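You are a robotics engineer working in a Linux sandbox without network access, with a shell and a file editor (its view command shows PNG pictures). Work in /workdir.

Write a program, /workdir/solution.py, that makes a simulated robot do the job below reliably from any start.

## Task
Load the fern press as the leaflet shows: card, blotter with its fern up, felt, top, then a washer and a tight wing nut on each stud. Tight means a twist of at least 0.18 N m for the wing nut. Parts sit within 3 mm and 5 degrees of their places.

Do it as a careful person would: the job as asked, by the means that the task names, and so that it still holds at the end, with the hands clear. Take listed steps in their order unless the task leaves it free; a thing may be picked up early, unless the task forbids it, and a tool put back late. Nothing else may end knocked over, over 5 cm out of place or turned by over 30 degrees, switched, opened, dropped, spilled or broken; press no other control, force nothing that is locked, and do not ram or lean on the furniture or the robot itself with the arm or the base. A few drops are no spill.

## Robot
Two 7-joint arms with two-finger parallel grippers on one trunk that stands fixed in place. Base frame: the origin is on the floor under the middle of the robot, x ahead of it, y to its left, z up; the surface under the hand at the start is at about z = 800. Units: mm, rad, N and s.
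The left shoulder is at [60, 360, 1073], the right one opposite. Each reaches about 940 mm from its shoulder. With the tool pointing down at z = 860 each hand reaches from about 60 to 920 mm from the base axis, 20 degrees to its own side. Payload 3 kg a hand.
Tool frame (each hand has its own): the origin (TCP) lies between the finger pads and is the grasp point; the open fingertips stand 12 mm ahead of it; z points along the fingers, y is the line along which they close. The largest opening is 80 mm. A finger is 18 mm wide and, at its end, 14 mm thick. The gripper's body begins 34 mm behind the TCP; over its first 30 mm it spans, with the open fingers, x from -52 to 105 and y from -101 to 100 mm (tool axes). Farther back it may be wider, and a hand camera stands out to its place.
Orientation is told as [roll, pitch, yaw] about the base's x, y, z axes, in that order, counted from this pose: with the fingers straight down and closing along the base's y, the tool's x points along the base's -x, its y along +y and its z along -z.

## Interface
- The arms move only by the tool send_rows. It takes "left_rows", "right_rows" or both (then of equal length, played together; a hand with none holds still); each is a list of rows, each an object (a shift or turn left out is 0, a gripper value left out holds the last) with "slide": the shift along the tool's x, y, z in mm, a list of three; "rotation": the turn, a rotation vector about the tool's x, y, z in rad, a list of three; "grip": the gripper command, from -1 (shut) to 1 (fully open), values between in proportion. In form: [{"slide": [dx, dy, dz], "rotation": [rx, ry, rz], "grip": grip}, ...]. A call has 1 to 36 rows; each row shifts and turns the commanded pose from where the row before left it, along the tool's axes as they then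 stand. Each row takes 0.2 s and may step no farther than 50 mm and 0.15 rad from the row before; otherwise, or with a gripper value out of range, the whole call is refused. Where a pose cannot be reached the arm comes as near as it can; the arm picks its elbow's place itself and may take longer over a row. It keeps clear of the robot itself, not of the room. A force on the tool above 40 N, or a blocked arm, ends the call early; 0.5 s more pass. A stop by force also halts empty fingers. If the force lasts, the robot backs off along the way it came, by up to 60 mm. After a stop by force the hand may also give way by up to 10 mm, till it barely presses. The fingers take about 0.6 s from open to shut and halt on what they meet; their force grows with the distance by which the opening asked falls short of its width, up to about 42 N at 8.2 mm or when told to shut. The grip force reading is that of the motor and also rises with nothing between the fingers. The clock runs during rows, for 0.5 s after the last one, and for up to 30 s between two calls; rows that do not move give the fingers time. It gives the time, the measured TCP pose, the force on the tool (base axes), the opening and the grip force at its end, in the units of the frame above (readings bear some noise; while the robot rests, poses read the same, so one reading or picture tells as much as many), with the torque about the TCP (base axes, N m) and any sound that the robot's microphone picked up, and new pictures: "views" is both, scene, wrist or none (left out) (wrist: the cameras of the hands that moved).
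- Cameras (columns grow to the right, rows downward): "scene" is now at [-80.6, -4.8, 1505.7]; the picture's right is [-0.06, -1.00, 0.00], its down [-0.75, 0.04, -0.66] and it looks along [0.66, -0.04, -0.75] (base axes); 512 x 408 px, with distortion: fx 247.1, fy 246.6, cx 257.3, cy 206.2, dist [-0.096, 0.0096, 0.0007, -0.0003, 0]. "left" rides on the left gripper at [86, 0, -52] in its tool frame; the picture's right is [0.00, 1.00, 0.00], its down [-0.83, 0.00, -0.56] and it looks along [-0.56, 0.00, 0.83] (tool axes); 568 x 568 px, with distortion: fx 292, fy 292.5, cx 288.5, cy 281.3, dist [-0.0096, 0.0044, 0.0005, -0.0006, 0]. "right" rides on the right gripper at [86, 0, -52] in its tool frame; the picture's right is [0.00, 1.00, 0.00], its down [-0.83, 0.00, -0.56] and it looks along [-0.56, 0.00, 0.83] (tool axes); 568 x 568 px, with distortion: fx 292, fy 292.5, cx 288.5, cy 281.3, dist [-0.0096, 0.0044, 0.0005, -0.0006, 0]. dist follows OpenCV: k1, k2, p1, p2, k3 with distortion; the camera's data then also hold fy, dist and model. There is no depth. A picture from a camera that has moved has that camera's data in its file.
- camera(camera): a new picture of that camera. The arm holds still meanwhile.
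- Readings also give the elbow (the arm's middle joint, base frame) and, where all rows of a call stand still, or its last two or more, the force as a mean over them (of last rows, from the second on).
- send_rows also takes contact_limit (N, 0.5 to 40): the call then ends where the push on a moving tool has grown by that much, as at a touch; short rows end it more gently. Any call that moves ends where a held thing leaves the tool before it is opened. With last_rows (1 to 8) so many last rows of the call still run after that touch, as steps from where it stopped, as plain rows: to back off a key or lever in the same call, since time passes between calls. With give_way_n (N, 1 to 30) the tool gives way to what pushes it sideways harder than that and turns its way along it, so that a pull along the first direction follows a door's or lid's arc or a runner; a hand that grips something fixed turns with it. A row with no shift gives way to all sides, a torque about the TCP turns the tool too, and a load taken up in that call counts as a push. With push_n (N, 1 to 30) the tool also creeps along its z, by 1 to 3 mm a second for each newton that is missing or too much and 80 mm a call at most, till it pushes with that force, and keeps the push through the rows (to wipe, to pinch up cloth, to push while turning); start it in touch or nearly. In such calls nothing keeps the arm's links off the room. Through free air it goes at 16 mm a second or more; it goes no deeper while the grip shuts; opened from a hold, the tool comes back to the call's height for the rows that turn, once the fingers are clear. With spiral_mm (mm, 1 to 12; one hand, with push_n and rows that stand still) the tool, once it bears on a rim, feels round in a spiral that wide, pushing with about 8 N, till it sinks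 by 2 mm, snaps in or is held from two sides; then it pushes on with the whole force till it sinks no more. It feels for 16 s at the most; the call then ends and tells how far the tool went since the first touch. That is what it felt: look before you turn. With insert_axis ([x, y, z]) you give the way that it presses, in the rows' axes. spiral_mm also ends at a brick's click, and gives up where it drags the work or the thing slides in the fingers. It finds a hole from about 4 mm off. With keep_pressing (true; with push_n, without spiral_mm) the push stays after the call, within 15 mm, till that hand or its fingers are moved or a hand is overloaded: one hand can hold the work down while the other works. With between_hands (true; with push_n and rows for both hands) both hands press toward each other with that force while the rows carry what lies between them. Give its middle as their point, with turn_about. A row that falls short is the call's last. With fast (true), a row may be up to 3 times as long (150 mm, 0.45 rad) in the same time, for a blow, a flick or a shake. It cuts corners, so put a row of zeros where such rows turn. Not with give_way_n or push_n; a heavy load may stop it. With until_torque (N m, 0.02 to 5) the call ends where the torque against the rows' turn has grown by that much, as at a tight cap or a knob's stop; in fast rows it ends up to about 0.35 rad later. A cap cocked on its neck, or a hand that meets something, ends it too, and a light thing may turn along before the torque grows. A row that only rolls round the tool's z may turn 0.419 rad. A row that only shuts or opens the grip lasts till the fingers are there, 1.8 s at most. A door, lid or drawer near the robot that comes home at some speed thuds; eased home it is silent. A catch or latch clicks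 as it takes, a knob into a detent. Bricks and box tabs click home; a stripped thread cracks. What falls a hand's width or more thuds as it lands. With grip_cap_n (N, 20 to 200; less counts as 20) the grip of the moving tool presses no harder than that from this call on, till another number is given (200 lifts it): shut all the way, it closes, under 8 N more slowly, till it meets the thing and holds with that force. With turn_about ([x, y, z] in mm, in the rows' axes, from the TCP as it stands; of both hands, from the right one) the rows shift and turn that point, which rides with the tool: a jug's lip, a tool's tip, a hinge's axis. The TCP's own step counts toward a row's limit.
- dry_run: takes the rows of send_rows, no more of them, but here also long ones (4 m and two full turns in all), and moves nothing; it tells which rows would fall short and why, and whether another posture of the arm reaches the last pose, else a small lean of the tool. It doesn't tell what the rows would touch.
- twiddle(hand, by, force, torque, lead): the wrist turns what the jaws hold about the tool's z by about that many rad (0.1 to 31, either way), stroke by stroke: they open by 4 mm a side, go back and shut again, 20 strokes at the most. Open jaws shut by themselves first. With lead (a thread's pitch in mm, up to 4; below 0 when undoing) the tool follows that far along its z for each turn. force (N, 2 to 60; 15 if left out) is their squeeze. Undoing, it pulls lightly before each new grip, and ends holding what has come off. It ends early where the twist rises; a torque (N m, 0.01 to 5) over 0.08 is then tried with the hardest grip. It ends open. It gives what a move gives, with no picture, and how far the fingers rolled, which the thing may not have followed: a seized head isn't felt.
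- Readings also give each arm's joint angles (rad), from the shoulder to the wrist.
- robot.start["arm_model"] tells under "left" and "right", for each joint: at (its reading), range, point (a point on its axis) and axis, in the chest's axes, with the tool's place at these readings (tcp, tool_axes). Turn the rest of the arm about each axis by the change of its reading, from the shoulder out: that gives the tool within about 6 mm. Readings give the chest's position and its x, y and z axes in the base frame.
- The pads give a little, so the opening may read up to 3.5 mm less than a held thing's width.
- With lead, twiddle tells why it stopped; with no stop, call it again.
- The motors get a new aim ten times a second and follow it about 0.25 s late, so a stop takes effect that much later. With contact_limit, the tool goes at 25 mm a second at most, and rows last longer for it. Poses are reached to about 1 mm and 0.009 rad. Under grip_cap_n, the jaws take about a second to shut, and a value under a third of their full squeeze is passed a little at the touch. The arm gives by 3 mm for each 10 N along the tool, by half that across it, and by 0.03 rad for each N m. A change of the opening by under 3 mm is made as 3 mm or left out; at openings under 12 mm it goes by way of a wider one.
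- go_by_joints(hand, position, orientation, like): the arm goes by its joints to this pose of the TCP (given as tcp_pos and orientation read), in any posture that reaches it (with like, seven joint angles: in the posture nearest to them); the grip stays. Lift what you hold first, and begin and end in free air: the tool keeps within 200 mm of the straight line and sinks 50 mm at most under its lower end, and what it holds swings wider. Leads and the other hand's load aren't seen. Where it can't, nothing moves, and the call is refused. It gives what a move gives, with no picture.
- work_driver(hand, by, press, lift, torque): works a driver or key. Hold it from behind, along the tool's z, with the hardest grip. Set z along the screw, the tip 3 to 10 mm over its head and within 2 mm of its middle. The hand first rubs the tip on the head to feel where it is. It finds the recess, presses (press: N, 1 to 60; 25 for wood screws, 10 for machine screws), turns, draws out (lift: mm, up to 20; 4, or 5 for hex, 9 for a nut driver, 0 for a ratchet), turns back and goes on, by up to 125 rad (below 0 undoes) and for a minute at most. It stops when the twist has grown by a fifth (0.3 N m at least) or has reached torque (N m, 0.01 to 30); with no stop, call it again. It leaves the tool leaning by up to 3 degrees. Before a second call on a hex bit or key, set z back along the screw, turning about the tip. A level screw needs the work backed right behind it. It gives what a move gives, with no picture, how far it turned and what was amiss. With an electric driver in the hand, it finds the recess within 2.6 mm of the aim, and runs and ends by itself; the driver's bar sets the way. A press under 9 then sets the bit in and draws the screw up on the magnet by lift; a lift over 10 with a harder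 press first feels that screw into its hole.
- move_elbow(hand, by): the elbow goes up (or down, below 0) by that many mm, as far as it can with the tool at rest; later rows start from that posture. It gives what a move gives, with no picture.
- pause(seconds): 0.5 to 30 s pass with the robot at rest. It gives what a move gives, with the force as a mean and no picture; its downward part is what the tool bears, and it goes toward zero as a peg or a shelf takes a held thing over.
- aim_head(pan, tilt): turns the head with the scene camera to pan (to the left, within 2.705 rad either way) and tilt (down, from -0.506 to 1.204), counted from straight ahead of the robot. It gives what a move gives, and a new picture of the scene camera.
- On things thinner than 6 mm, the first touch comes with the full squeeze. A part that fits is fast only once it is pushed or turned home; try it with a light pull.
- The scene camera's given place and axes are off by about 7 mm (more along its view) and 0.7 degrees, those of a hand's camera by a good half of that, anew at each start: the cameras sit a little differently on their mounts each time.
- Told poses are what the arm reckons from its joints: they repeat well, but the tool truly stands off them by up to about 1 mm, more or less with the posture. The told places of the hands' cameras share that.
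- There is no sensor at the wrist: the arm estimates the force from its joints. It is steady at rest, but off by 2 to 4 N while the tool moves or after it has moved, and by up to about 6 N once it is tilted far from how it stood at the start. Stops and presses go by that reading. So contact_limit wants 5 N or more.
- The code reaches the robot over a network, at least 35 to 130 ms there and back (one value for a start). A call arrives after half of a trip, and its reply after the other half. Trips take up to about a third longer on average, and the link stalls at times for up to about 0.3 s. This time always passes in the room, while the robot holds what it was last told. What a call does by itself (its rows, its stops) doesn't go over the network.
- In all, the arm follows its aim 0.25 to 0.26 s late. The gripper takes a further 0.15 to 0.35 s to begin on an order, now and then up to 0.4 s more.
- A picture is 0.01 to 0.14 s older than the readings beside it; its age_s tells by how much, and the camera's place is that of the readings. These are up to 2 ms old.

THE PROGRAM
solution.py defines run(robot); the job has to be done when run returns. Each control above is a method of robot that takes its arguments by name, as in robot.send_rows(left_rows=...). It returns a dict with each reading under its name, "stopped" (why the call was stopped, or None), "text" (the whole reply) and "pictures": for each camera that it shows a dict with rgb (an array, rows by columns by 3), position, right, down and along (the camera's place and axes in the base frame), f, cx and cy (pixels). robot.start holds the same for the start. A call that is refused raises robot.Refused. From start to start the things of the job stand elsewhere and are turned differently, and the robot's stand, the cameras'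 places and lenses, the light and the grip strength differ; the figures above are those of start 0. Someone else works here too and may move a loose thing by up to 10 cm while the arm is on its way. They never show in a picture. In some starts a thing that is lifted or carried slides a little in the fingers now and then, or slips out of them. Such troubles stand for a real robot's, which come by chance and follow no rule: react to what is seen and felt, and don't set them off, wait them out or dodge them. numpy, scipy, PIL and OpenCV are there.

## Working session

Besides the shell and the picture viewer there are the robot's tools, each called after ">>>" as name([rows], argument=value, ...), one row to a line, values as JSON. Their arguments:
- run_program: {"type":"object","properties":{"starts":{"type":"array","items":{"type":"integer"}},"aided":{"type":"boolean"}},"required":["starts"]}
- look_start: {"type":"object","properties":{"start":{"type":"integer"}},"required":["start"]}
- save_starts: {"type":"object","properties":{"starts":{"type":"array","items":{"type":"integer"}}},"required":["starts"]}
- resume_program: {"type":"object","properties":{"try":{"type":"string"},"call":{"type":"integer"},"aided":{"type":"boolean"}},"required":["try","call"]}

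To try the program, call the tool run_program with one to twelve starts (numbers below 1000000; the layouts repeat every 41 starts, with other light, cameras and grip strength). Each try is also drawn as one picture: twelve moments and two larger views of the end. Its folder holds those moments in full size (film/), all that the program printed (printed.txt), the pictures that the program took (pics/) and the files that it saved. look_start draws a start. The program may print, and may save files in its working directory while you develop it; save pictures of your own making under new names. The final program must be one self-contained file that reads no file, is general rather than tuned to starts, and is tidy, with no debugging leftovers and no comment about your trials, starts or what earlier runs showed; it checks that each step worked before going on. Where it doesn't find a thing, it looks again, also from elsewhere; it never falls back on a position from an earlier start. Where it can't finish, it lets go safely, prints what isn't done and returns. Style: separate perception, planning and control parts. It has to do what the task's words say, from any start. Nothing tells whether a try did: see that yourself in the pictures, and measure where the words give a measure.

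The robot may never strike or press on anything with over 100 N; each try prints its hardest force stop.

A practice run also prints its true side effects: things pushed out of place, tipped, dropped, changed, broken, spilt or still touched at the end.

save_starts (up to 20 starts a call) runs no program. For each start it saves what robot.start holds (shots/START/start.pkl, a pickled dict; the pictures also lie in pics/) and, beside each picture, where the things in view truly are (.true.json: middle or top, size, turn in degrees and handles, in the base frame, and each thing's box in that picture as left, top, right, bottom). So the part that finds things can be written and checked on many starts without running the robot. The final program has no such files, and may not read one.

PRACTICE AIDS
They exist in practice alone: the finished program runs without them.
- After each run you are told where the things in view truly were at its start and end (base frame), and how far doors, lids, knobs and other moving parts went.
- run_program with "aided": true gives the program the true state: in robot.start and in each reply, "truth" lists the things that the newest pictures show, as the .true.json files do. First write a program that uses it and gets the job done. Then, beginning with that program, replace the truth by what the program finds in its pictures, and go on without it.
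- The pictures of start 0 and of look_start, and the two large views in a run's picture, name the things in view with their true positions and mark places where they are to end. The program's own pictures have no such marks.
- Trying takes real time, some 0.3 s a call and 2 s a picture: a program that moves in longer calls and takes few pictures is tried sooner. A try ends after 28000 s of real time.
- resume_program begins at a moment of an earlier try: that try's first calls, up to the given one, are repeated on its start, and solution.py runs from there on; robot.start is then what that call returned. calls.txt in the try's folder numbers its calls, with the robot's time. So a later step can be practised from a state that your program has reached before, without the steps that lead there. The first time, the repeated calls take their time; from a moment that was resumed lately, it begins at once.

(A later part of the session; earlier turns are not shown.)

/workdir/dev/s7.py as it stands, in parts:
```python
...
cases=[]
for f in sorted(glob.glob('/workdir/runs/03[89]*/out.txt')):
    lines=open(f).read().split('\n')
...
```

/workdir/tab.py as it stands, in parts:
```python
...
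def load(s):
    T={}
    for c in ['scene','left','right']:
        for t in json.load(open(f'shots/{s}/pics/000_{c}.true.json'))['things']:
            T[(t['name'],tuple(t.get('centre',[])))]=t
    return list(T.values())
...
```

>>> run_program(starts=[1300,1301,1302,1303,1304,1305,1306,1307,1308,1309,1310,1311])

```text
start 1300: the program ran to its end; ended at 1692 s after 957 calls; force stops 0; side effects: none; picture: runs/041_start1300/film.png
truly, at the start (base frame, mm): brown backing card middle [695.0, -165.0, 879.0], turned -90.0 degrees; fern blotter middle [585.0, -165.0, 879.0], turned -90.0 degrees; blue felt pad middle [640.0, -165.0, 879.0], turned -90.0 degrees; press top middle [630.0, 265.0, 839.0], turned -90.0 degrees; washer middle [480.0, 125.0, 818.0], turned -90.0 degrees; washer middle [480.0, 75.0, 818.0], turned -90.0 degrees; washer middle [480.0, 25.0, 818.0], turned -90.0 degrees; washer middle [480.0, -25.0, 818.0], turned -90.0 degrees; wing nut middle [467.0, 161.0, 816.0], turned 157.0 degrees; wing nut middle [480.0, 220.0, 818.0], turned -100.0 degrees; wing nut middle [533.0, -198.0, 816.0], turned 88.0 degrees; wing nut middle [492.0, -112.0, 816.0], turned 148.0 degrees; press base middle [625.0, 50.0, 838.0], turned -90.0 degrees; fern press board middle [580.0, 50.0, 814.0], turned -90.0 degrees; fern press leaflet middle [857.0, 252.0, 933.0], turned -90.0 degrees
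truly, at the end (base frame, mm): brown backing card middle [625.0, 51.0, 828.0], turned 89.0 degrees; fern blotter middle [625.0, 51.0, 832.0], turned -91.0 degrees; blue felt pad middle [625.0, 50.0, 836.0], turned 89.0 degrees; press top middle [625.0, 50.0, 855.0], turned -91.0 degrees; washer middle [685.0, 110.0, 852.0], turned -23.0 degrees; washer middle [566.0, 111.0, 852.0], turned -119.0 degrees; washer middle [564.0, -9.0, 852.0], turned 91.0 degrees; washer middle [684.0, -11.0, 852.0], turned 19.0 degrees; wing nut middle [686.0, 109.0, 862.0], turned 39.0 degrees; wing nut middle [566.0, 111.0, 862.0], turned -15.0 degrees; wing nut middle [564.0, -9.0, 862.0], turned 100.0 degrees; wing nut middle [684.0, -11.0, 862.0], turned 123.0 degrees; tube tray middle [460.0, -750.0, 815.0], turned 90.0 degrees; unstapled canvas middle [520.0, 850.0, 810.0], turned 90.0 degrees
truly, parts that move: top plan chest drawer slides from 0 (shut) to 613 (open) mm: 0 at the start, 0 to 0 on the way, 0 at the end
The press is loaded and its nuts are tight.

start 1301: the program ran to its end; ended at 1841 s after 1040 calls; force stops 1, the hardest at 40 N; side effects: none; picture: runs/041_start1301/film.png
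truly, at the start (base frame, mm): brown backing card middle [595.0, -315.0, 879.0], turned -90.0 degrees; fern blotter middle [485.0, -315.0, 879.0], turned -90.0 degrees; blue felt pad middle [540.0, -315.0, 879.0], turned -90.0 degrees; press top middle [530.0, 115.0, 839.0], turned -90.0 degrees; washer middle [380.0, -25.0, 818.0], turned -90.0 degrees; washer middle [380.0, -75.0, 818.0], turned -90.0 degrees; washer middle [380.0, -125.0, 818.0], turned -90.0 degrees; washer middle [380.0, -175.0, 818.0], turned -90.0 degrees; wing nut middle [380.0, 160.0, 818.0], turned -120.0 degrees; wing nut middle [421.0, 25.0, 816.0], turned -64.0 degrees; wing nut middle [333.0, -281.0, 813.0], turned 164.0 degrees; wing nut middle [391.0, -329.0, 816.0], turned 35.0 degrees; fern press leaflet middle [803.0, 103.0, 933.0], turned -88.0 degrees; press base middle [525.0, -100.0, 838.0], turned -90.0 degrees; fern press board middle [480.0, -100.0, 814.0], turned -90.0 degrees
truly, at the end (base frame, mm): fern blotter middle [525.0, -99.0, 832.0], turned -90.0 degrees; press top middle [524.0, -100.0, 855.0], turned -90.0 degrees; washer middle [584.0, -40.0, 852.0], turned -24.0 degrees; washer middle [464.0, -40.0, 852.0], turned -67.0 degrees; washer middle [465.0, -160.0, 852.0], turned 93.0 degrees; washer middle [584.0, -160.0, 852.0], turned 20.0 degrees; wing nut middle [465.0, -160.0, 862.0], turned 127.0 degrees; wing nut middle [585.0, -41.0, 862.0], turned 98.0 degrees; wing nut middle [585.0, -161.0, 862.0], turned 143.0 degrees; wing nut middle [465.0, -40.0, 863.0], turned 43.0 degrees; unstapled canvas middle [420.0, 700.0, 810.0], turned 90.0 degrees; staple gun lever middle [625.0, 728.0, 937.0], turned to -0.0 degrees (shut 0.0, open 22.0); tube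 tray middle [360.0, -900.0, 815.0], turned 90.0 degrees; rinsing jar middle [620.0, -720.0, 850.0], turned 90.0 degrees; staple gun middle [640.0, 730.0, 852.0], turned -170.0 degrees
truly, parts that move: staple gun lever turns from 0 (shut) to 22 (open) degrees: -0 at the start, -0 to -0 on the way, -0 at the end; top plan chest drawer slides from 0 (shut) to 613 (open) mm: 0 at the start, 0 to 0 on the way, 0 at the end
Setback while trying to put all nuts on: stopped in row 16 (left hand): the held thing left the tool; the commanded pose is now the measured one
Setback while trying to put all nuts on: the nut is not where it was looked for
Setback while trying to put all nuts on: the fingers missed
The press is loaded and its nuts are tight.

start 1302: the program ran to its end; ended at 1862 s after 1030 calls; force stops 0; side effects: none; picture: runs/041_start1302/film.png
truly, at the start (base frame, mm): brown backing card middle [645.0, -315.0, 879.0], turned -90.0 degrees; fern blotter middle [535.0, -315.0, 879.0], turned -90.0 degrees; blue felt pad middle [590.0, -315.0, 879.0], turned -90.0 degrees; press top middle [580.0, 115.0, 839.0], turned -90.0 degrees; washer middle [430.0, -25.0, 818.0], turned -90.0 degrees; washer middle [430.0, -75.0, 818.0], turned -90.0 degrees; washer middle [430.0, -125.0, 818.0], turned -90.0 degrees; washer middle [430.0, -175.0, 818.0], turned -90.0 degrees; wing nut middle [391.0, -160.0, 816.0], turned -105.0 degrees; wing nut middle [367.0, -66.0, 807.0], turned 157.0 degrees; wing nut middle [409.0, -324.0, 816.0], turned 98.0 degrees; press base middle [575.0, -100.0, 838.0], turned -90.0 degrees; fern press board middle [530.0, -100.0, 814.0], turned -90.0 degrees; fern press leaflet middle [871.0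, 105.0, 933.0], turned -87.0 degrees
truly, at the end (base frame, mm): press top middle [575.0, -99.0, 855.0], turned -90.0 degrees; washer middle [636.0, -39.0, 852.0], turned -23.0 degrees; washer middle [516.0, -40.0, 852.0], turned -95.0 degrees; washer middle [515.0, -159.0, 852.0], turned 87.0 degrees; washer middle [636.0, -159.0, 852.0], turned 33.0 degrees; wing nut middle [636.0, -159.0, 863.0], turned 45.0 degrees; wing nut middle [516.0, -160.0, 862.0], turned 143.0 degrees; wing nut middle [636.0, -39.0, 863.0], turned 145.0 degrees; wing nut middle [516.0, -40.0, 862.0], turned 55.0 degrees; unstapled canvas middle [470.0, 700.0, 810.0], turned 90.0 degrees; staple gun lever middle [675.0, 728.0, 937.0], turned to -0.0 degrees (shut 0.0, open 22.0); tube tray middle [410.0, -900.0, 815.0], turned 90.0 degrees
truly, parts that move: staple gun lever turns from 0 (shut) to 22 (open) degrees: -0 at the start, -0 to -0 on the way, -0 at the end; top plan chest drawer slides from 0 (shut) to 613 (open) mm: 0 at the start, 0 to 0 on the way, 0 at the end
The press is loaded and its nuts are tight.

start 1303: the program ran to its end; ended at 1755 s after 1015 calls; force stops 1, the hardest at 40 N; side effects: none; picture: runs/041_start1303/film.png
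truly, at the start (base frame, mm): brown backing card middle [545.0, -265.0, 879.0], turned -90.0 degrees; fern blotter middle [435.0, -265.0, 879.0], turned -90.0 degrees; blue felt pad middle [490.0, -265.0, 879.0], turned -90.0 degrees; press top middle [480.0, 165.0, 839.0], turned -90.0 degrees; washer middle [330.0, 25.0, 818.0], turned -90.0 degrees; washer middle [330.0, -75.0, 818.0], turned -90.0 degrees; wing nut middle [330.0, 210.0, 818.0], turned -120.0 degrees; wing nut middle [279.0, -53.0, 816.0], turned -79.0 degrees; wing nut middle [304.0, -248.0, 816.0], turned -151.0 degrees; wing nut middle [279.0, -378.0, 807.0], turned 81.0 degrees; fern press leaflet middle [729.0, 154.0, 933.0], turned -93.0 degrees; press base middle [475.0, -50.0, 838.0], turned -90.0 degrees; fern press board middle [430.0, -50.0, 814.0], turned -90.0 degrees
truly, at the end (base frame, mm): brown backing card middle [476.0, -49.0, 828.0], turned 89.0 degrees; fern blotter middle [476.0, -49.0, 832.0], turned -91.0 degrees; blue felt pad middle [476.0, -49.0, 836.0], turned 89.0 degrees; press top middle [476.0, -49.0, 855.0], turned -91.0 degrees; washer middle [536.0, 10.0, 852.0], turned -20.0 degrees; washer middle [416.0, 12.0, 852.0], turned -92.0 degrees; washer middle [415.0, -109.0, 852.0], turned 91.0 degrees; washer middle [534.0, -110.0, 852.0], turned 18.0 degrees; wing nut middle [415.0, -109.0, 862.0], turned 87.0 degrees; wing nut middle [535.0, -110.0, 862.0], turned -12.0 degrees; wing nut middle [537.0, 10.0, 863.0], turned -174.0 degrees; wing nut middle [417.0, 11.0, 862.0], turned -117.0 degrees; unstapled canvas middle [370.0, 750.0, 810.0], turned 90.0 degrees; staple gun lever middle [575.0, 777.0, 937.0], turned to -0.0 degrees (shut 0.0, open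 22.0); rinsing jar middle [570.0, -670.0, 850.0], turned 90.0 degrees; tube tray middle [310.0, -850.0, 815.0], turned 90.0 degrees
truly, parts that move: staple gun lever turns from 0 (shut) to 22 (open) degrees: -0 at the start, -0 to -0 on the way, -0 at the end; top plan chest drawer slides from 0 (shut) to 613 (open) mm: 0 at the start, 0 to 0 on the way, 0 at the end
Setback while trying to put the top on: stopped in row 4 (left hand): the held thing left the tool; the commanded pose is now the measured one
Setback while trying to put all washers on: the fingers missed
The press is loaded and its nuts are tight.

start 1304: the program ran to its end; ended at 1876 s after 1040 calls; force stops 0; side effects: none; picture: runs/041_start1304/film.png
truly, at the start (base frame, mm): brown backing card middle [595.0, -265.0, 879.0], turned -90.0 degrees; fern blotter middle [485.0, -265.0, 879.0], turned -90.0 degrees; blue felt pad middle [540.0, -265.0, 879.0], turned -90.0 degrees; press top middle [530.0, 165.0, 839.0], turned -90.0 degrees; washer middle [380.0, -125.0, 818.0], turned -90.0 degrees; wing nut middle [340.0, 34.0, 816.0], turned -109.0 degrees; wing nut middle [406.0, 74.0, 816.0], turned 83.0 degrees; wing nut middle [323.0, -248.0, 807.0], turned 62.0 degrees; fern press leaflet middle [769.0, 151.0, 933.0], turned -95.0 degrees; press base middle [525.0, -50.0, 838.0], turned -90.0 degrees; fern press board middle [480.0, -50.0, 814.0], turned -90.0 degrees
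truly, at the end (base frame, mm): press top middle [525.0, -51.0, 855.0], turned -91.0 degrees; washer middle [586.0, 8.0, 852.0], turned -24.0 degrees; washer middle [466.0, 11.0, 852.0], turned -95.0 degrees; washer middle [464.0, -109.0, 852.0], turned 88.0 degrees; washer middle [584.0, -113.0, 852.0], turned 21.0 degrees; wing nut middle [466.0, 10.0, 863.0], turned 66.0 degrees; wing nut middle [586.0, 8.0, 863.0], turned 170.0 degrees; wing nut middle [584.0, -112.0, 863.0], turned -162.0 degrees; wing nut middle [464.0, -110.0, 863.0], turned -50.0 degrees; unstapled canvas middle [420.0, 750.0, 810.0], turned 90.0 degrees; staple gun lever middle [625.0, 777.0, 937.0], turned to -0.0 degrees (shut 0.0, open 22.0); tube tray middle [360.0, -850.0, 815.0], turned 90.0 degrees; rinsing jar middle [620.0, -670.0, 850.0], turned 90.0 degrees
truly, parts that move: staple gun lever turns from 0 (shut) to 22 (open) degrees: -0 at the start, -0 to -0 on the way, -0 at the end
The press is loaded and its nuts are tight.

start 1305: the program ran to its end; ended at 1769 s after 995 calls; force stops 0; side effects: none; picture: runs/041_start1305/film.png
truly, at the start (base frame, mm): brown backing card middle [645.0, -165.0, 879.0], turned -90.0 degrees; fern blotter middle [535.0, -165.0, 879.0], turned -90.0 degrees; blue felt pad middle [590.0, -165.0, 879.0], turned -90.0 degrees; press top middle [580.0, 265.0, 839.0], turned -90.0 degrees; washer middle [430.0, 125.0, 818.0], turned -90.0 degrees; washer middle [430.0, 75.0, 818.0], turned -90.0 degrees; washer middle [430.0, 25.0, 818.0], turned -90.0 degrees; washer middle [430.0, -25.0, 818.0], turned -90.0 degrees; wing nut middle [430.0, 310.0, 818.0], turned -120.0 degrees; wing nut middle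 [374.0, 160.0, 808.0], turned 156.0 degrees; wing nut middle [435.0, -165.0, 816.0], turned 36.0 degrees; wing nut middle [472.0, -97.0, 816.0], turned -98.0 degrees; press base middle [575.0, 50.0, 838.0], turned -90.0 degrees; fern press board middle [530.0, 50.0, 814.0], turned -90.0 degrees
truly, at the end (base frame, mm): press top middle [576.0, 49.0, 855.0], turned -90.0 degrees; washer middle [635.0, 109.0, 852.0], turned -22.0 degrees; washer middle [515.0, 108.0, 852.0], turned -89.0 degrees; washer middle [516.0, -12.0, 852.0], turned 92.0 degrees; washer middle [637.0, -11.0, 852.0], turned 19.0 degrees; wing nut middle [635.0, 109.0, 862.0], turned 90.0 degrees; wing nut middle [517.0, -13.0, 863.0], turned -78.0 degrees; wing nut middle [515.0, 107.0, 863.0], turned 8.0 degrees; wing nut middle [637.0, -11.0, 862.0], turned -26.0 degrees; tube tray middle [410.0, -750.0, 815.0], turned 90.0 degrees; unstapled canvas middle [470.0, 850.0, 810.0], turned 90.0 degrees
truly, parts that move: top plan chest drawer slides from 0 (shut) to 613 (open) mm: 0 at the start, 0 to 0 on the way, 0 at the end
The press is loaded and its nuts are tight.

start 1306: the program ran to its end; ended at 1799 s after 1087 calls; force stops 0; side effects: none; picture: runs/041_start1306/film.png
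truly, at the start (base frame, mm): brown backing card middle [595.0, -265.0, 879.0], turned -90.0 degrees; fern blotter middle [485.0, -265.0, 879.0], turned -90.0 degrees; blue felt pad middle [540.0, -265.0, 879.0], turned -90.0 degrees; press top middle [530.0, 165.0, 839.0], turned -90.0 degrees; washer middle [380.0, 25.0, 818.0], turned -90.0 degrees; washer middle [380.0, -25.0, 818.0], turned -90.0 degrees; washer middle [380.0, -75.0, 818.0], turned -90.0 degrees; washer middle [380.0, -125.0, 818.0], turned -90.0 degrees; wing nut middle [380.0, 210.0, 818.0], turned -120.0 degrees; wing nut middle [324.0, -89.0, 808.0], turned 143.0 degrees; wing nut middle [335.0, -309.0, 816.0], turned -21.0 degrees; wing nut middle [414.0, -262.0, 816.0], turned 11.0 degrees; fern press leaflet middle [776.0, 151.0, 933.0], turned -88.0 degrees; press base middle [525.0, -50.0, 838.0], turned -90.0 degrees; fern press board middle [480.0, -50.0, 814.0], turned -90.0 degrees; paint dish middle [900.0, -250.0, 811.0], turned 90.0 degrees
truly, at the end (base frame, mm): brown backing card middle [525.0, -51.0, 828.0], turned 90.0 degrees; press top middle [524.0, -51.0, 855.0], turned -90.0 degrees; washer middle [584.0, 10.0, 852.0], turned -90.0 degrees; washer middle [464.0, 9.0, 852.0], turned -91.0 degrees; washer middle [465.0, -111.0, 852.0], turned 92.0 degrees; washer middle [585.0, -110.0, 852.0], turned 16.0 degrees; wing nut middle [584.0, 10.0, 863.0], turned 166.0 degrees; wing nut middle [586.0, -110.0, 863.0], turned 93.0 degrees; wing nut middle [464.0, 8.0, 863.0], turned 26.0 degrees; wing nut middle [466.0, -112.0, 863.0], turned 157.0 degrees; unstapled canvas middle [420.0, 750.0, 810.0], turned 90.0 degrees; staple gun lever middle [625.0, 777.0,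 937.0], turned to -0.0 degrees (shut 0.0, open 22.0); tube tray middle [360.0, -850.0, 815.0], turned 90.0 degrees; rinsing jar middle [620.0, -670.0, 850.0], turned 90.0 degrees
truly, parts that move: staple gun lever turns from 0 (shut) to 22 (open) degrees: -0 at the start, -0 to -0 on the way, -0 at the end
Setback while trying to put all nuts on: stopped in row 4 (right hand): the held thing left the tool; the commanded pose is now the measured one
Setback while trying to put all nuts on: the fingers missed
Setback while trying to put all nuts on: the nut is not where it was looked for
The press is loaded and its nuts are tight.

start 1307: the program ran to its end; ended at 1632 s after 974 calls; force stops 0; side effects: none; picture: runs/041_start1307/film.png
truly, at the start (base frame, mm): brown backing card middle [645.0, -165.0, 879.0], turned -90.0 degrees; fern blotter middle [535.0, -165.0, 879.0], turned -90.0 degrees; blue felt pad middle [590.0, -165.0, 879.0], turned -90.0 degrees; press top middle [580.0, 265.0, 839.0], turned -90.0 degrees; washer middle [430.0, 125.0, 818.0], turned -90.0 degrees; washer middle [430.0, 75.0, 818.0], turned -90.0 degrees; washer middle [430.0, 25.0, 818.0], turned -90.0 degrees; washer middle [430.0, -25.0, 818.0], turned -90.0 degrees; wing nut middle [372.0, 169.0, 808.0], turned -2.0 degrees; wing nut middle [430.0, 220.0, 818.0], turned -100.0 degrees; wing nut middle [374.0, -87.0, 808.0], turned 163.0 degrees; wing nut middle [443.0, -126.0, 816.0], turned -29.0 degrees; press base middle [575.0, 50.0, 838.0], turned -90.0 degrees; fern press board middle [530.0, 50.0, 814.0], turned -90.0 degrees; fern press leaflet middle [874.0, 246.0, 933.0], turned -89.0 degrees
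truly, at the end (base frame, mm): brown backing card middle [576.0, 51.0, 828.0], turned 89.0 degrees; fern blotter middle [576.0, 52.0, 832.0], turned -91.0 degrees; press top middle [575.0, 51.0, 855.0], turned -91.0 degrees; washer middle [636.0, 110.0, 852.0], turned -21.0 degrees; washer middle [516.0, 112.0, 852.0], turned -91.0 degrees; washer middle [515.0, -9.0, 852.0], turned 87.0 degrees; washer middle [635.0, -10.0, 852.0], turned 22.0 degrees; wing nut middle [516.0, 111.0, 863.0], turned 45.0 degrees; wing nut middle [636.0, 110.0, 862.0], turned 140.0 degrees; wing nut middle [516.0, -9.0, 863.0], turned -179.0 degrees; wing nut middle [635.0, -10.0, 862.0], turned 57.0 degrees; tube tray middle [410.0, -750.0, 815.0], turned 90.0 degrees; unstapled canvas middle [470.0, 850.0, 810.0], turned 90.0 degrees
truly, parts that move: top plan chest drawer slides from 0 (shut) to 613 (open) mm: 0 at the start, 0 to 0 on the way, 0 at the end
The press is loaded and its nuts are tight.

start 1308: the program ran to its end; ended at 1749 s after 979 calls; force stops 1, the hardest at 40 N; side effects: none; picture: runs/041_start1308/film.png
truly, at the start (base frame, mm): brown backing card middle [545.0, -365.0, 879.0], turned -90.0 degrees; fern blotter middle [435.0, -365.0, 879.0], turned -90.0 degrees; blue felt pad middle [490.0, -365.0, 879.0], turned -90.0 degrees; press top middle [480.0, 65.0, 839.0], turned -90.0 degrees; washer middle [330.0, -75.0, 818.0], turned -90.0 degrees; washer middle [330.0, -125.0, 818.0], turned -90.0 degrees; washer middle [330.0, -175.0, 818.0], turned -90.0 degrees; washer middle [330.0, -225.0, 818.0], turned -90.0 degrees; wing nut middle [318.0, -27.0, 816.0], turned 116.0 degrees; wing nut middle [272.0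, -202.0, 807.0], turned 100.0 degrees; wing nut middle [301.0, -298.0, 816.0], turned -60.0 degrees; wing nut middle [400.0, -336.0, 816.0], turned -122.0 degrees; press base middle [475.0, -150.0, 838.0], turned -90.0 degrees; fern press board middle [430.0, -150.0, 814.0], turned -90.0 degrees; fern press leaflet middle [730.0, 40.0, 933.0], turned -90.0 degrees
truly, at the end (base frame, mm): press top middle [476.0, -149.0, 855.0], turned -90.0 degrees; washer middle [536.0, -208.0, 852.0], turned 162.0 degrees; washer middle [417.0, -210.0, 852.0], turned -93.0 degrees; washer middle [415.0, -90.0, 852.0], turned -91.0 degrees; washer middle [534.0, -89.0, 852.0], turned 10.0 degrees; wing nut middle [535.0, -88.0, 862.0], turned 133.0 degrees; wing nut middle [415.0, -90.0, 862.0], turned 4.0 degrees; wing nut middle [417.0, -210.0, 862.0], turned -96.0 degrees; wing nut middle [537.0, -208.0, 862.0], turned -5.0 degrees; staple gun lever middle [575.0, 678.0, 937.0], turned to -0.0 degrees (shut 0.0, open 22.0); unstapled canvas middle [370.0, 650.0, 810.0], turned 90.0 degrees; staple gun middle [590.0, 680.0, 852.0], turned -170.0 degrees; rinsing jar middle [570.0, -770.0, 850.0], turned 90.0 degrees; tube tray middle [310.0, -950.0, 815.0], turned 90.0 degrees
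truly, parts that move: staple gun lever turns from 0 (shut) to 22 (open) degrees: -0 at the start, -0 to -0 on the way, -0 at the end; top plan chest drawer slides from 0 (shut) to 613 (open) mm: 0 at the start, 0 to 0 on the way, 0 at the end
The press is loaded and its nuts are tight.

start 1309: the program ran to its end; ended at 1791 s after 989 calls; force stops 0; side effects: none; picture: runs/041_start1309/film.png
truly, at the start (base frame, mm): brown backing card middle [545.0, -315.0, 879.0], turned -90.0 degrees; fern blotter middle [435.0, -315.0, 879.0], turned -90.0 degrees; blue felt pad middle [490.0, -315.0, 879.0], turned -90.0 degrees; press top middle [480.0, 115.0, 839.0], turned -90.0 degrees; washer middle [330.0, -25.0, 818.0], turned -90.0 degrees; washer middle [330.0, -75.0, 818.0], turned -90.0 degrees; washer middle [330.0, -125.0, 818.0], turned -90.0 degrees; washer middle [330.0, -175.0, 818.0], turned -90.0 degrees; wing nut middle [330.0, 160.0, 818.0], turned -120.0 degrees; wing nut middle [373.0, -220.0, 816.0], turned 18.0 degrees; wing nut middle [303.0, -263.0, 816.0], turned -134.0 degrees; wing nut middle [461.0, -300.0, 816.0], turned -88.0 degrees; press base middle [475.0, -100.0, 838.0], turned -90.0 degrees; fern press board middle [430.0, -100.0, 814.0], turned -90.0 degrees; fern press leaflet middle [730.0, 90.0, 933.0], turned -90.0 degrees
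truly, at the end (base frame, mm): brown backing card middle [476.0, -99.0, 828.0], turned 90.0 degrees; fern blotter middle [476.0, -99.0, 832.0], turned -90.0 degrees; blue felt pad middle [476.0, -99.0, 836.0], turned 91.0 degrees; press top middle [474.0, -100.0, 855.0], turned -90.0 degrees; washer middle [414.0, -160.0, 852.0], turned -22.0 degrees; washer middle [414.0, -40.0, 852.0], turned -87.0 degrees; washer middle [534.0, -160.0, 852.0], turned 92.0 degrees; washer middle [535.0, -40.0, 852.0], turned 22.0 degrees; wing nut middle [414.0, -40.0, 862.0], turned -7.0 degrees; wing nut middle [535.0, -160.0, 862.0], turned -32.0 degrees; wing nut middle [534.0, -40.0, 862.0], turned 96.0 degrees; wing nut middle [415.0, -160.0, 862.0], turned 81.0 degrees; staple gun lever middle [575.0, 727.0, 937.0], turned to -0.0 degrees (shut 0.0, open 22.0); unstapled canvas middle [370.0, 700.0, 810.0], turned 90.0 degrees; rinsing jar middle [570.0, -720.0, 850.0], turned 90.0 degrees; staple gun middle [590.0, 730.0, 852.0], turned -170.0 degrees
truly, parts that move: staple gun lever turns from 0 (shut) to 22 (open) degrees: -0 at the start, -0 to -0 on the way, -0 at the end; top plan chest drawer slides from 0 (shut) to 613 (open) mm: 0 at the start, 0 to 0 on the way, 0 at the end
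Setback while trying to lay the blotter: stopped in row 4 (right hand): the held thing left the tool; the commanded pose is now the measured one
Setback while trying to lay the blotter: the fern is on the underside
Setback while trying to put all nuts on: stopped in row 29 (left hand): the held thing left the tool; the commanded pose is now the measured one
The press is loaded and its nuts are tight.

start 1310: the program ran to its end; ended at 1918 s after 1148 calls; force stops 0; side effects: none; picture: runs/041_start1310/film.png
truly, at the start (base frame, mm): brown backing card middle [745.0, -315.0, 879.0], turned -90.0 degrees; fern blotter middle [635.0, -315.0, 879.0], turned -90.0 degrees; blue felt pad middle [690.0, -315.0, 879.0], turned -90.0 degrees; press top middle [680.0, 115.0, 839.0], turned -90.0 degrees; washer middle [530.0, -25.0, 818.0], turned -90.0 degrees; washer middle [530.0, -75.0, 818.0], turned -90.0 degrees; washer middle [530.0, -125.0, 818.0], turned -90.0 degrees; washer middle [530.0, -175.0, 818.0], turned -90.0 degrees; wing nut middle [672.0, 1.0, 816.0], turned -172.0 degrees; wing nut middle [624.0, -3.0, 816.0], turned -172.0 degrees; wing nut middle [493.0, -265.0, 816.0], turned 159.0 degrees; wing nut middle [572.0, -264.0, 816.0], turned -158.0 degrees; fern press board middle [630.0, -100.0, 814.0], turned -90.0 degrees; press base middle [675.0, -100.0, 838.0], turned -90.0 degrees; fern press leaflet middle [940.0, 92.0, 933.0], turned -89.0 degrees
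truly, at the end (base frame, mm): brown backing card middle [677.0, -101.0, 828.0], turned 90.0 degrees; fern blotter middle [676.0, -101.0, 832.0], turned -90.0 degrees; blue felt pad middle [675.0, -102.0, 836.0], turned 90.0 degrees; press top middle [676.0, -102.0, 855.0], turned -90.0 degrees; washer middle [735.0, -42.0, 852.0], turned -31.0 degrees; washer middle [615.0, -42.0, 852.0], turned -111.0 degrees; washer middle [616.0, -162.0, 852.0], turned 89.0 degrees; washer middle [736.0, -162.0, 852.0], turned 15.0 degrees; wing nut middle [735.0, -42.0, 863.0], turned 9.0 degrees; wing nut middle [615.0, -42.0, 863.0], turned 79.0 degrees; wing nut middle [616.0, -162.0, 863.0], turned -169.0 degrees; wing nut middle [736.0, -162.0, 863.0], turned 82.0 degrees; unstapled canvas middle [570.0, 700.0, 810.0], turned 90.0 degrees
truly, parts that move: top plan chest drawer slides from 0 (shut) to 613 (open) mm: 0 at the start, 0 to 0 on the way, 0 at the end
Setback while trying to put all nuts on: stopped in row 2 (left hand): the held thing left the tool; the commanded pose is now the measured one
Setback while trying to put all nuts on: stopped in row 5 (left hand): the held thing left the tool; the commanded pose is now the measured one
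Setback while trying to put all nuts on: stopped in row 9 (left hand): the held thing left the tool; the commanded pose is now the measured one
The press is loaded and its nuts are tight.

start 1311: the program ran to its end; ended at 1696 s after 968 calls; force stops 1, the hardest at 40 N; side effects: none; picture: runs/041_start1311/film.png
truly, at the start (base frame, mm): brown backing card middle [595.0, -215.0, 879.0], turned -90.0 degrees; fern blotter middle [485.0, -215.0, 879.0], turned -90.0 degrees; blue felt pad middle [540.0, -215.0, 879.0], turned -90.0 degrees; press top middle [530.0, 215.0, 839.0], turned -90.0 degrees; wing nut middle [346.0, -41.0, 816.0], turned 94.0 degrees; wing nut middle [395.0, -177.0, 816.0], turned -63.0 degrees; wing nut middle [425.0, -257.0, 816.0], turned 58.0 degrees; fern press leaflet middle [783.0, 202.0, 933.0], turned -94.0 degrees; press base middle [525.0, 0.0, 838.0], turned -90.0 degrees; fern press board middle [480.0, 0.0, 814.0], turned -90.0 degrees; blunt pencil middle [714.0, -540.0, 803.0], turned 95.0 degrees; rinsing jar middle [620.0, -620.0, 850.0], turned 90.0 degrees; blunt pencil middle [742.0, -550.0, 803.0], turned 91.0 degrees; paint dish middle [910.0, -295.0, 811.0], turned 90.0 degrees; paint dish middle [900.0, -200.0, 811.0], turned 90.0 degrees; paint dish middle [900.0, -390.0, 811.0], turned 90.0 degrees
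truly, at the end (base frame, mm): brown backing card middle [526.0, -1.0, 828.0], turned 91.0 degrees; fern blotter middle [524.0, 0.0, 832.0], turned -90.0 degrees; press top middle [525.0, 0.0, 855.0], turned -90.0 degrees; washer middle [585.0, 59.0, 852.0], turned -17.0 degrees; washer middle [464.0, 60.0, 852.0], turned -90.0 degrees; washer middle [465.0, -61.0, 852.0], turned 86.0 degrees; washer middle [585.0, -61.0, 852.0], turned 15.0 degrees; wing nut middle [585.0, 60.0, 862.0], turned 156.0 degrees; wing nut middle [585.0, -60.0, 862.0], turned 41.0 degrees; wing nut middle [465.0, -61.0, 862.0], turned 146.0 degrees; wing nut middle [465.0, 59.0, 863.0], turned 43.0 degrees; tube tray middle [360.0, -800.0, 815.0], turned 90.0 degrees; unstapled canvas middle [420.0, 800.0, 810.0], turned 90.0 degrees; staple gun lever middle [625.0, 827.0, 937.0], turned to -0.0 degrees (shut 0.0, open 22.0); rinsing jar middle [620.0, -620.0, 850.0], turned 90.0 degrees
truly, parts that move: staple gun lever turns from 0 (shut) to 22 (open) degrees: -0 at the start, -0 to -0 on the way, -0 at the end; top plan chest drawer slides from 0 (shut) to 613 (open) mm: 0 at the start, 0 to 0 on the way, 0 at the end
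Setback while trying to lay the card: stopped in row 4 (right hand): the held thing left the tool; the commanded pose is now the measured one
The press is loaded and its nuts are tight.
```

```bash
cd /workdir; ls runs/041_start1300 runs/041_start1300/pics | head -20; head -c 600 runs/041_start1300/pics/$(ls runs/041_start1300/pics | grep json | sed -n 20p); echo; head -5 runs/041_start1301/calls.txt | cut -c1-250; for s in 1301 1303 1308 1311; do echo == $s; grep -n -i "force\b\|stopped\|stop" runs/041_start$s/calls.txt | grep -v "contact\|torque" | head -5 | cut -c1-250; done
```

```text
runs/041_start1300:
calls.txt
film
film.png
pics
printed.txt
solution.py

runs/041_start1300/pics:
000_left.json
000_left.png
000_right.json
000_right.png
000_scene.json
000_scene.png
004_scene.json
004_scene.png
006_left.json
006_left.png
009_left.json
{"position": [625.8, 245.1, 1041.2], "right": [1.0, 0.0009, 0.0003], "down": [0.0004, -0.7171, 0.697], "along": [0.0009, -0.697, -0.7171], "f": 292.0, "cx": 288.5, "cy": 281.3, "fy": 292.5, "dist": [-0.0096, 0.0044, 0.0005, -0.0006, 0], "model": "radial", "age_s": 0.039}
1 3.8 s send_rows
2 6.6 s send_rows
3 7.8 s aim_head
4 11.9 s send_rows
5 12.0 s camera
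== 1301
== 1303
== 1308
== 1311
```

```bash
cd /workdir; cat > dev/verify2.py <<'EOF'
import sys, glob, json, os, numpy as np, cv2
def rows(run):
    fs = sorted(glob.glob(f'runs/{run}/pics/*.json'), key=lambda f: int(os.path.basename(f).split('_')[0]))
    return [(f[:-5] + '.png', json.load(open(f))) for f in fs if 'true' not in f]
def groups(run):
    r = rows(run); last = {}
    for f, j in r:
        n = int(os.path.basename(f).split('_')[0])
        if 30 < n < 330 and 'right' in f and j['along'][0] > 0.5 and abs(j['along'][1]) < 0.1:
            k = (j['position'][2] - 983.3) / 4
            if -0.5 < k < 2.45: last[round(k)] = f
    return [last.get(k) for k in range(3)] + [r[-1][0]]
ims = []
for run in sys.argv[1:]:
    row = []
    for f in groups(run):
        im = cv2.resize(cv2.imread(f)[120:430, 114:464], (262, 232), interpolation=cv2.INTER_AREA) if f else np.zeros((232, 262, 3), np.uint8)
        cv2.putText(im, run[-4:] + ' ' + os.path.basename(f or '-'), (4, 14), 0, 0.45, (0, 0, 255), 1); row.append(im)
    ims.append(np.hstack(row))
cv2.imwrite('pics/' + os.environ.get('OUT', 'ver') + '.png', np.vstack(ims))
EOF
OUT=verA python3 dev/verify2.py 041_start13{00,01,02,03,04,05}; OUT=verB python3 dev/verify2.py 041_start13{06,07,08,09,10,11}; cat runs/041_start1308/printed.txt
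```

```text
The press is loaded and its nuts are tight.
```

View /workdir/pics/verA.png

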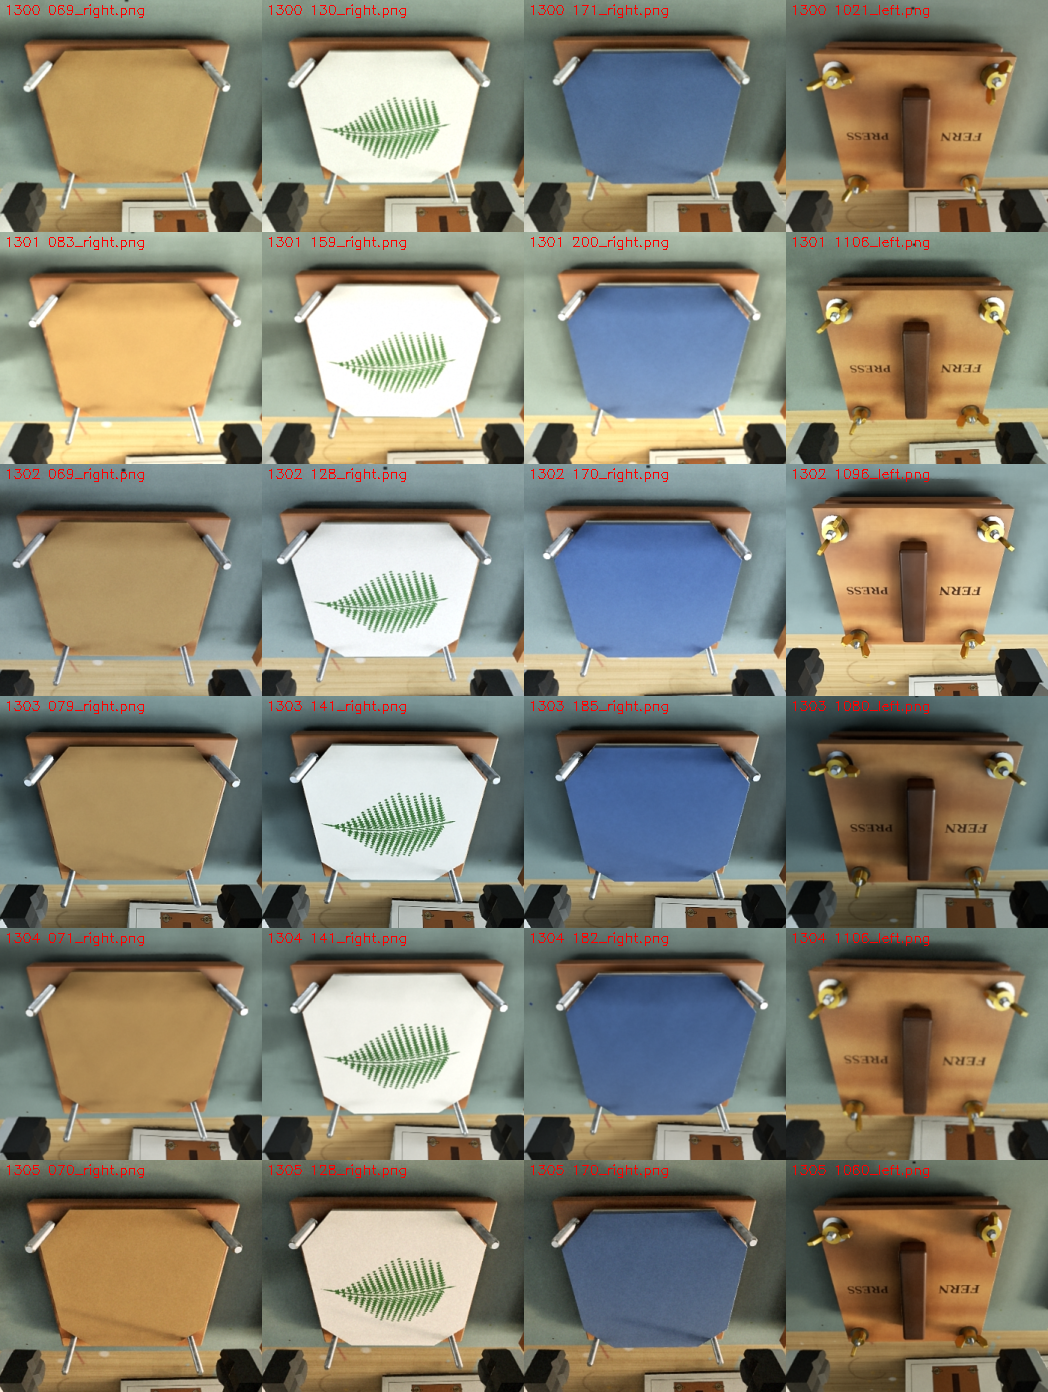

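View /workdir/pics/verB.png

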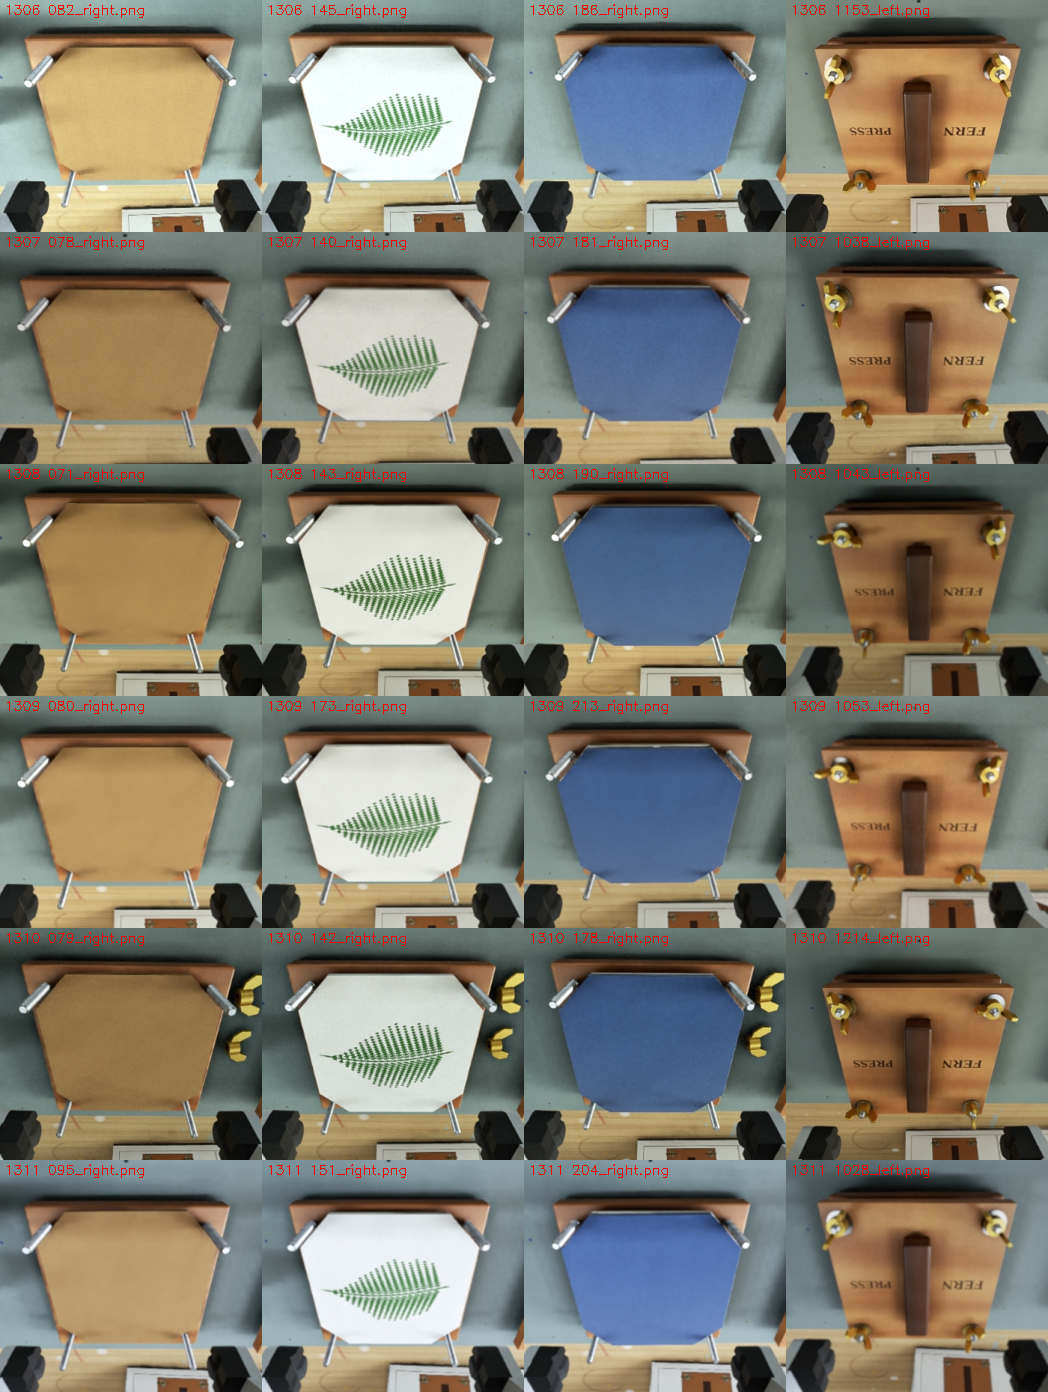

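```bash
cd /workdir; grep -H "!!" runs/03[2-9]*/out.txt runs/040*/out.txt | grep -i "force" | grep -v "contact_limit\|push on" | sed 's/runs.//; s/\/out.txt//' | cut -c1-210 | head -20; echo; grep -A14 "SECOND PASS" runs/032_start100[0-2]/out.txt | grep "stroke\|SECOND\|mounted" | cut -d/ -f3- | cut -c1-150 | head -24; diff <(sed -n '/def tighten_side/,/def straighten/p' bak/src_032/g_job.py) <(sed -n '/def tighten_side/,/def straighten/p' src/g_job.py) && echo same tightening; cmp solution.py runs/041_start1300/solution.py && echo same file
```

```text
032_start1002:362s r512 #228    !! probe<pick ['stopped in row 6 (right hand): the force on the tool passed its limit at 50 N (the readings are from after the stop); the commanded pose is now the me']
033_start1033:429s r796 #285    !! probe<pick ['stopped in row 6 (right hand): the force on the tool passed its limit at 40 N (the readings are from after the stop); the commanded pose is now the me']
034_start1040:542s r982 #364    !! pick<turn_nut ['stopped in row 1 (right hand): the force on the tool passed its limit at 40 N (the readings are from after the stop); the commanded pose is now the me']

out.txt:2050s r10372 #1177 SECOND PASS
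out.txt-2076s r10522 #1190 [211] mounted 0.86 [ 0.9  0.2 -3. ] tilt 1 yaw 23
out.txt-2087s r10658 #1197    !! screw_stroke<tighten ['stopped in row 6 (left hand): the torque grew by the amount asked; the commanded pose is now t
out.txt-2087s r10658 #1197 stroke 33/203 op 12.5 [ 0.4 -0.5 13.2] [ 1.5 -1.7  1. ] T 0.32
out.txt-2093s r10729 #1201    !! screw_stroke<tighten ['stopped in row 4 (left hand): the torque grew by the amount asked; the commanded pose is now t
out.txt-2093s r10729 #1201 stroke 6/178 op 12.5 [-0.5  0.4 14. ] [-1.6 -0.3  0.9] T 0.13
out.txt-2102s r10844 #1209 [214] mounted 0.82 [ 1.6  0.6 -3. ] tilt 2 yaw 120
out.txt-2112s r10970 #1214    !! screw_stroke<tighten ['stopped in row 6 (left hand): the torque grew by the amount asked; the commanded pose is now t
out.txt-2112s r10970 #1214 stroke 33/121 op 12.5 [ 1.6  0.7 13.5] [ 3.4  1.  -0.4] T 0.21
out.txt-2119s r11081 #1219    !! screw_stroke<tighten ['stopped in row 4 (left hand): the torque grew by the amount asked; the commanded pose is now t
out.txt-2119s r11081 #1219 stroke 10/96 op 12.5 [ 0.1  0.5 13.5] [-0.4  0.   1.1] T 0.2
out.txt:1672s r9986 #904 SECOND PASS
out.txt-1700s r10145 #917 [136] mounted 0.90 [ 1.   0.  -2.6] tilt 0 yaw 78
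out.txt-1711s r10266 #924    !! screw_stroke<tighten ['stopped in row 7 (left hand): the torque grew by the amount asked; the commanded pose is now th
out.txt-1711s r10266 #924 stroke 36/79 op 12.9 [ 0.6 -0.2 12.7] [ 0.4  0.7 -1.1] T 0.36
out.txt-1716s r10333 #928    !! screw_stroke<tighten ['stopped in row 3 (left hand): the torque grew by the amount asked; the commanded pose is now th
out.txt-1716s r10333 #928 stroke 7/51 op 12.6 [-0.2 -0.3 13.9] [1.5 1.2 0. ] T -0.03
out.txt-1727s r10457 #936 [139] mounted 0.89 [ 0.8 -0.3 -2.6] tilt 1 yaw 52
out.txt-1737s r10574 #941    !! screw_stroke<tighten ['stopped in row 5 (left hand): the torque grew by the amount asked; the commanded pose is now th
out.txt-1737s r10574 #941 stroke 31/52 op 12.6 [-0.1  0.3 13.9] [ 0.4 -0.4  0.4] T 0.05
out.txt-1743s r10644 #945    !! screw_stroke<tighten ['stopped in row 5 (left hand): the torque grew by the amount asked; the commanded pose is now th
out.txt-1743s r10644 #945 stroke 10/31 op 12.9 [-0.1  0.5 13.1] [-0.4  1.   0.4] T 0.04
out.txt:1748s r9544 #1010 SECOND PASS
out.txt-1773s r9687 #1023 [167] mounted 0.81 [ 0.5 -0.9 -3.2] tilt 1 yaw 103
23c23
<         if body.match < GOOD_MATCH or body.pose.tilt > 15 * DEG or place.stud_under(body.pose.p) != number:
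---
>         if body.match < GOOD_MATCH or body.pose.tilt > 15 * DEG or flat_distance(body.pose.p, spot) > 14:
same file
```

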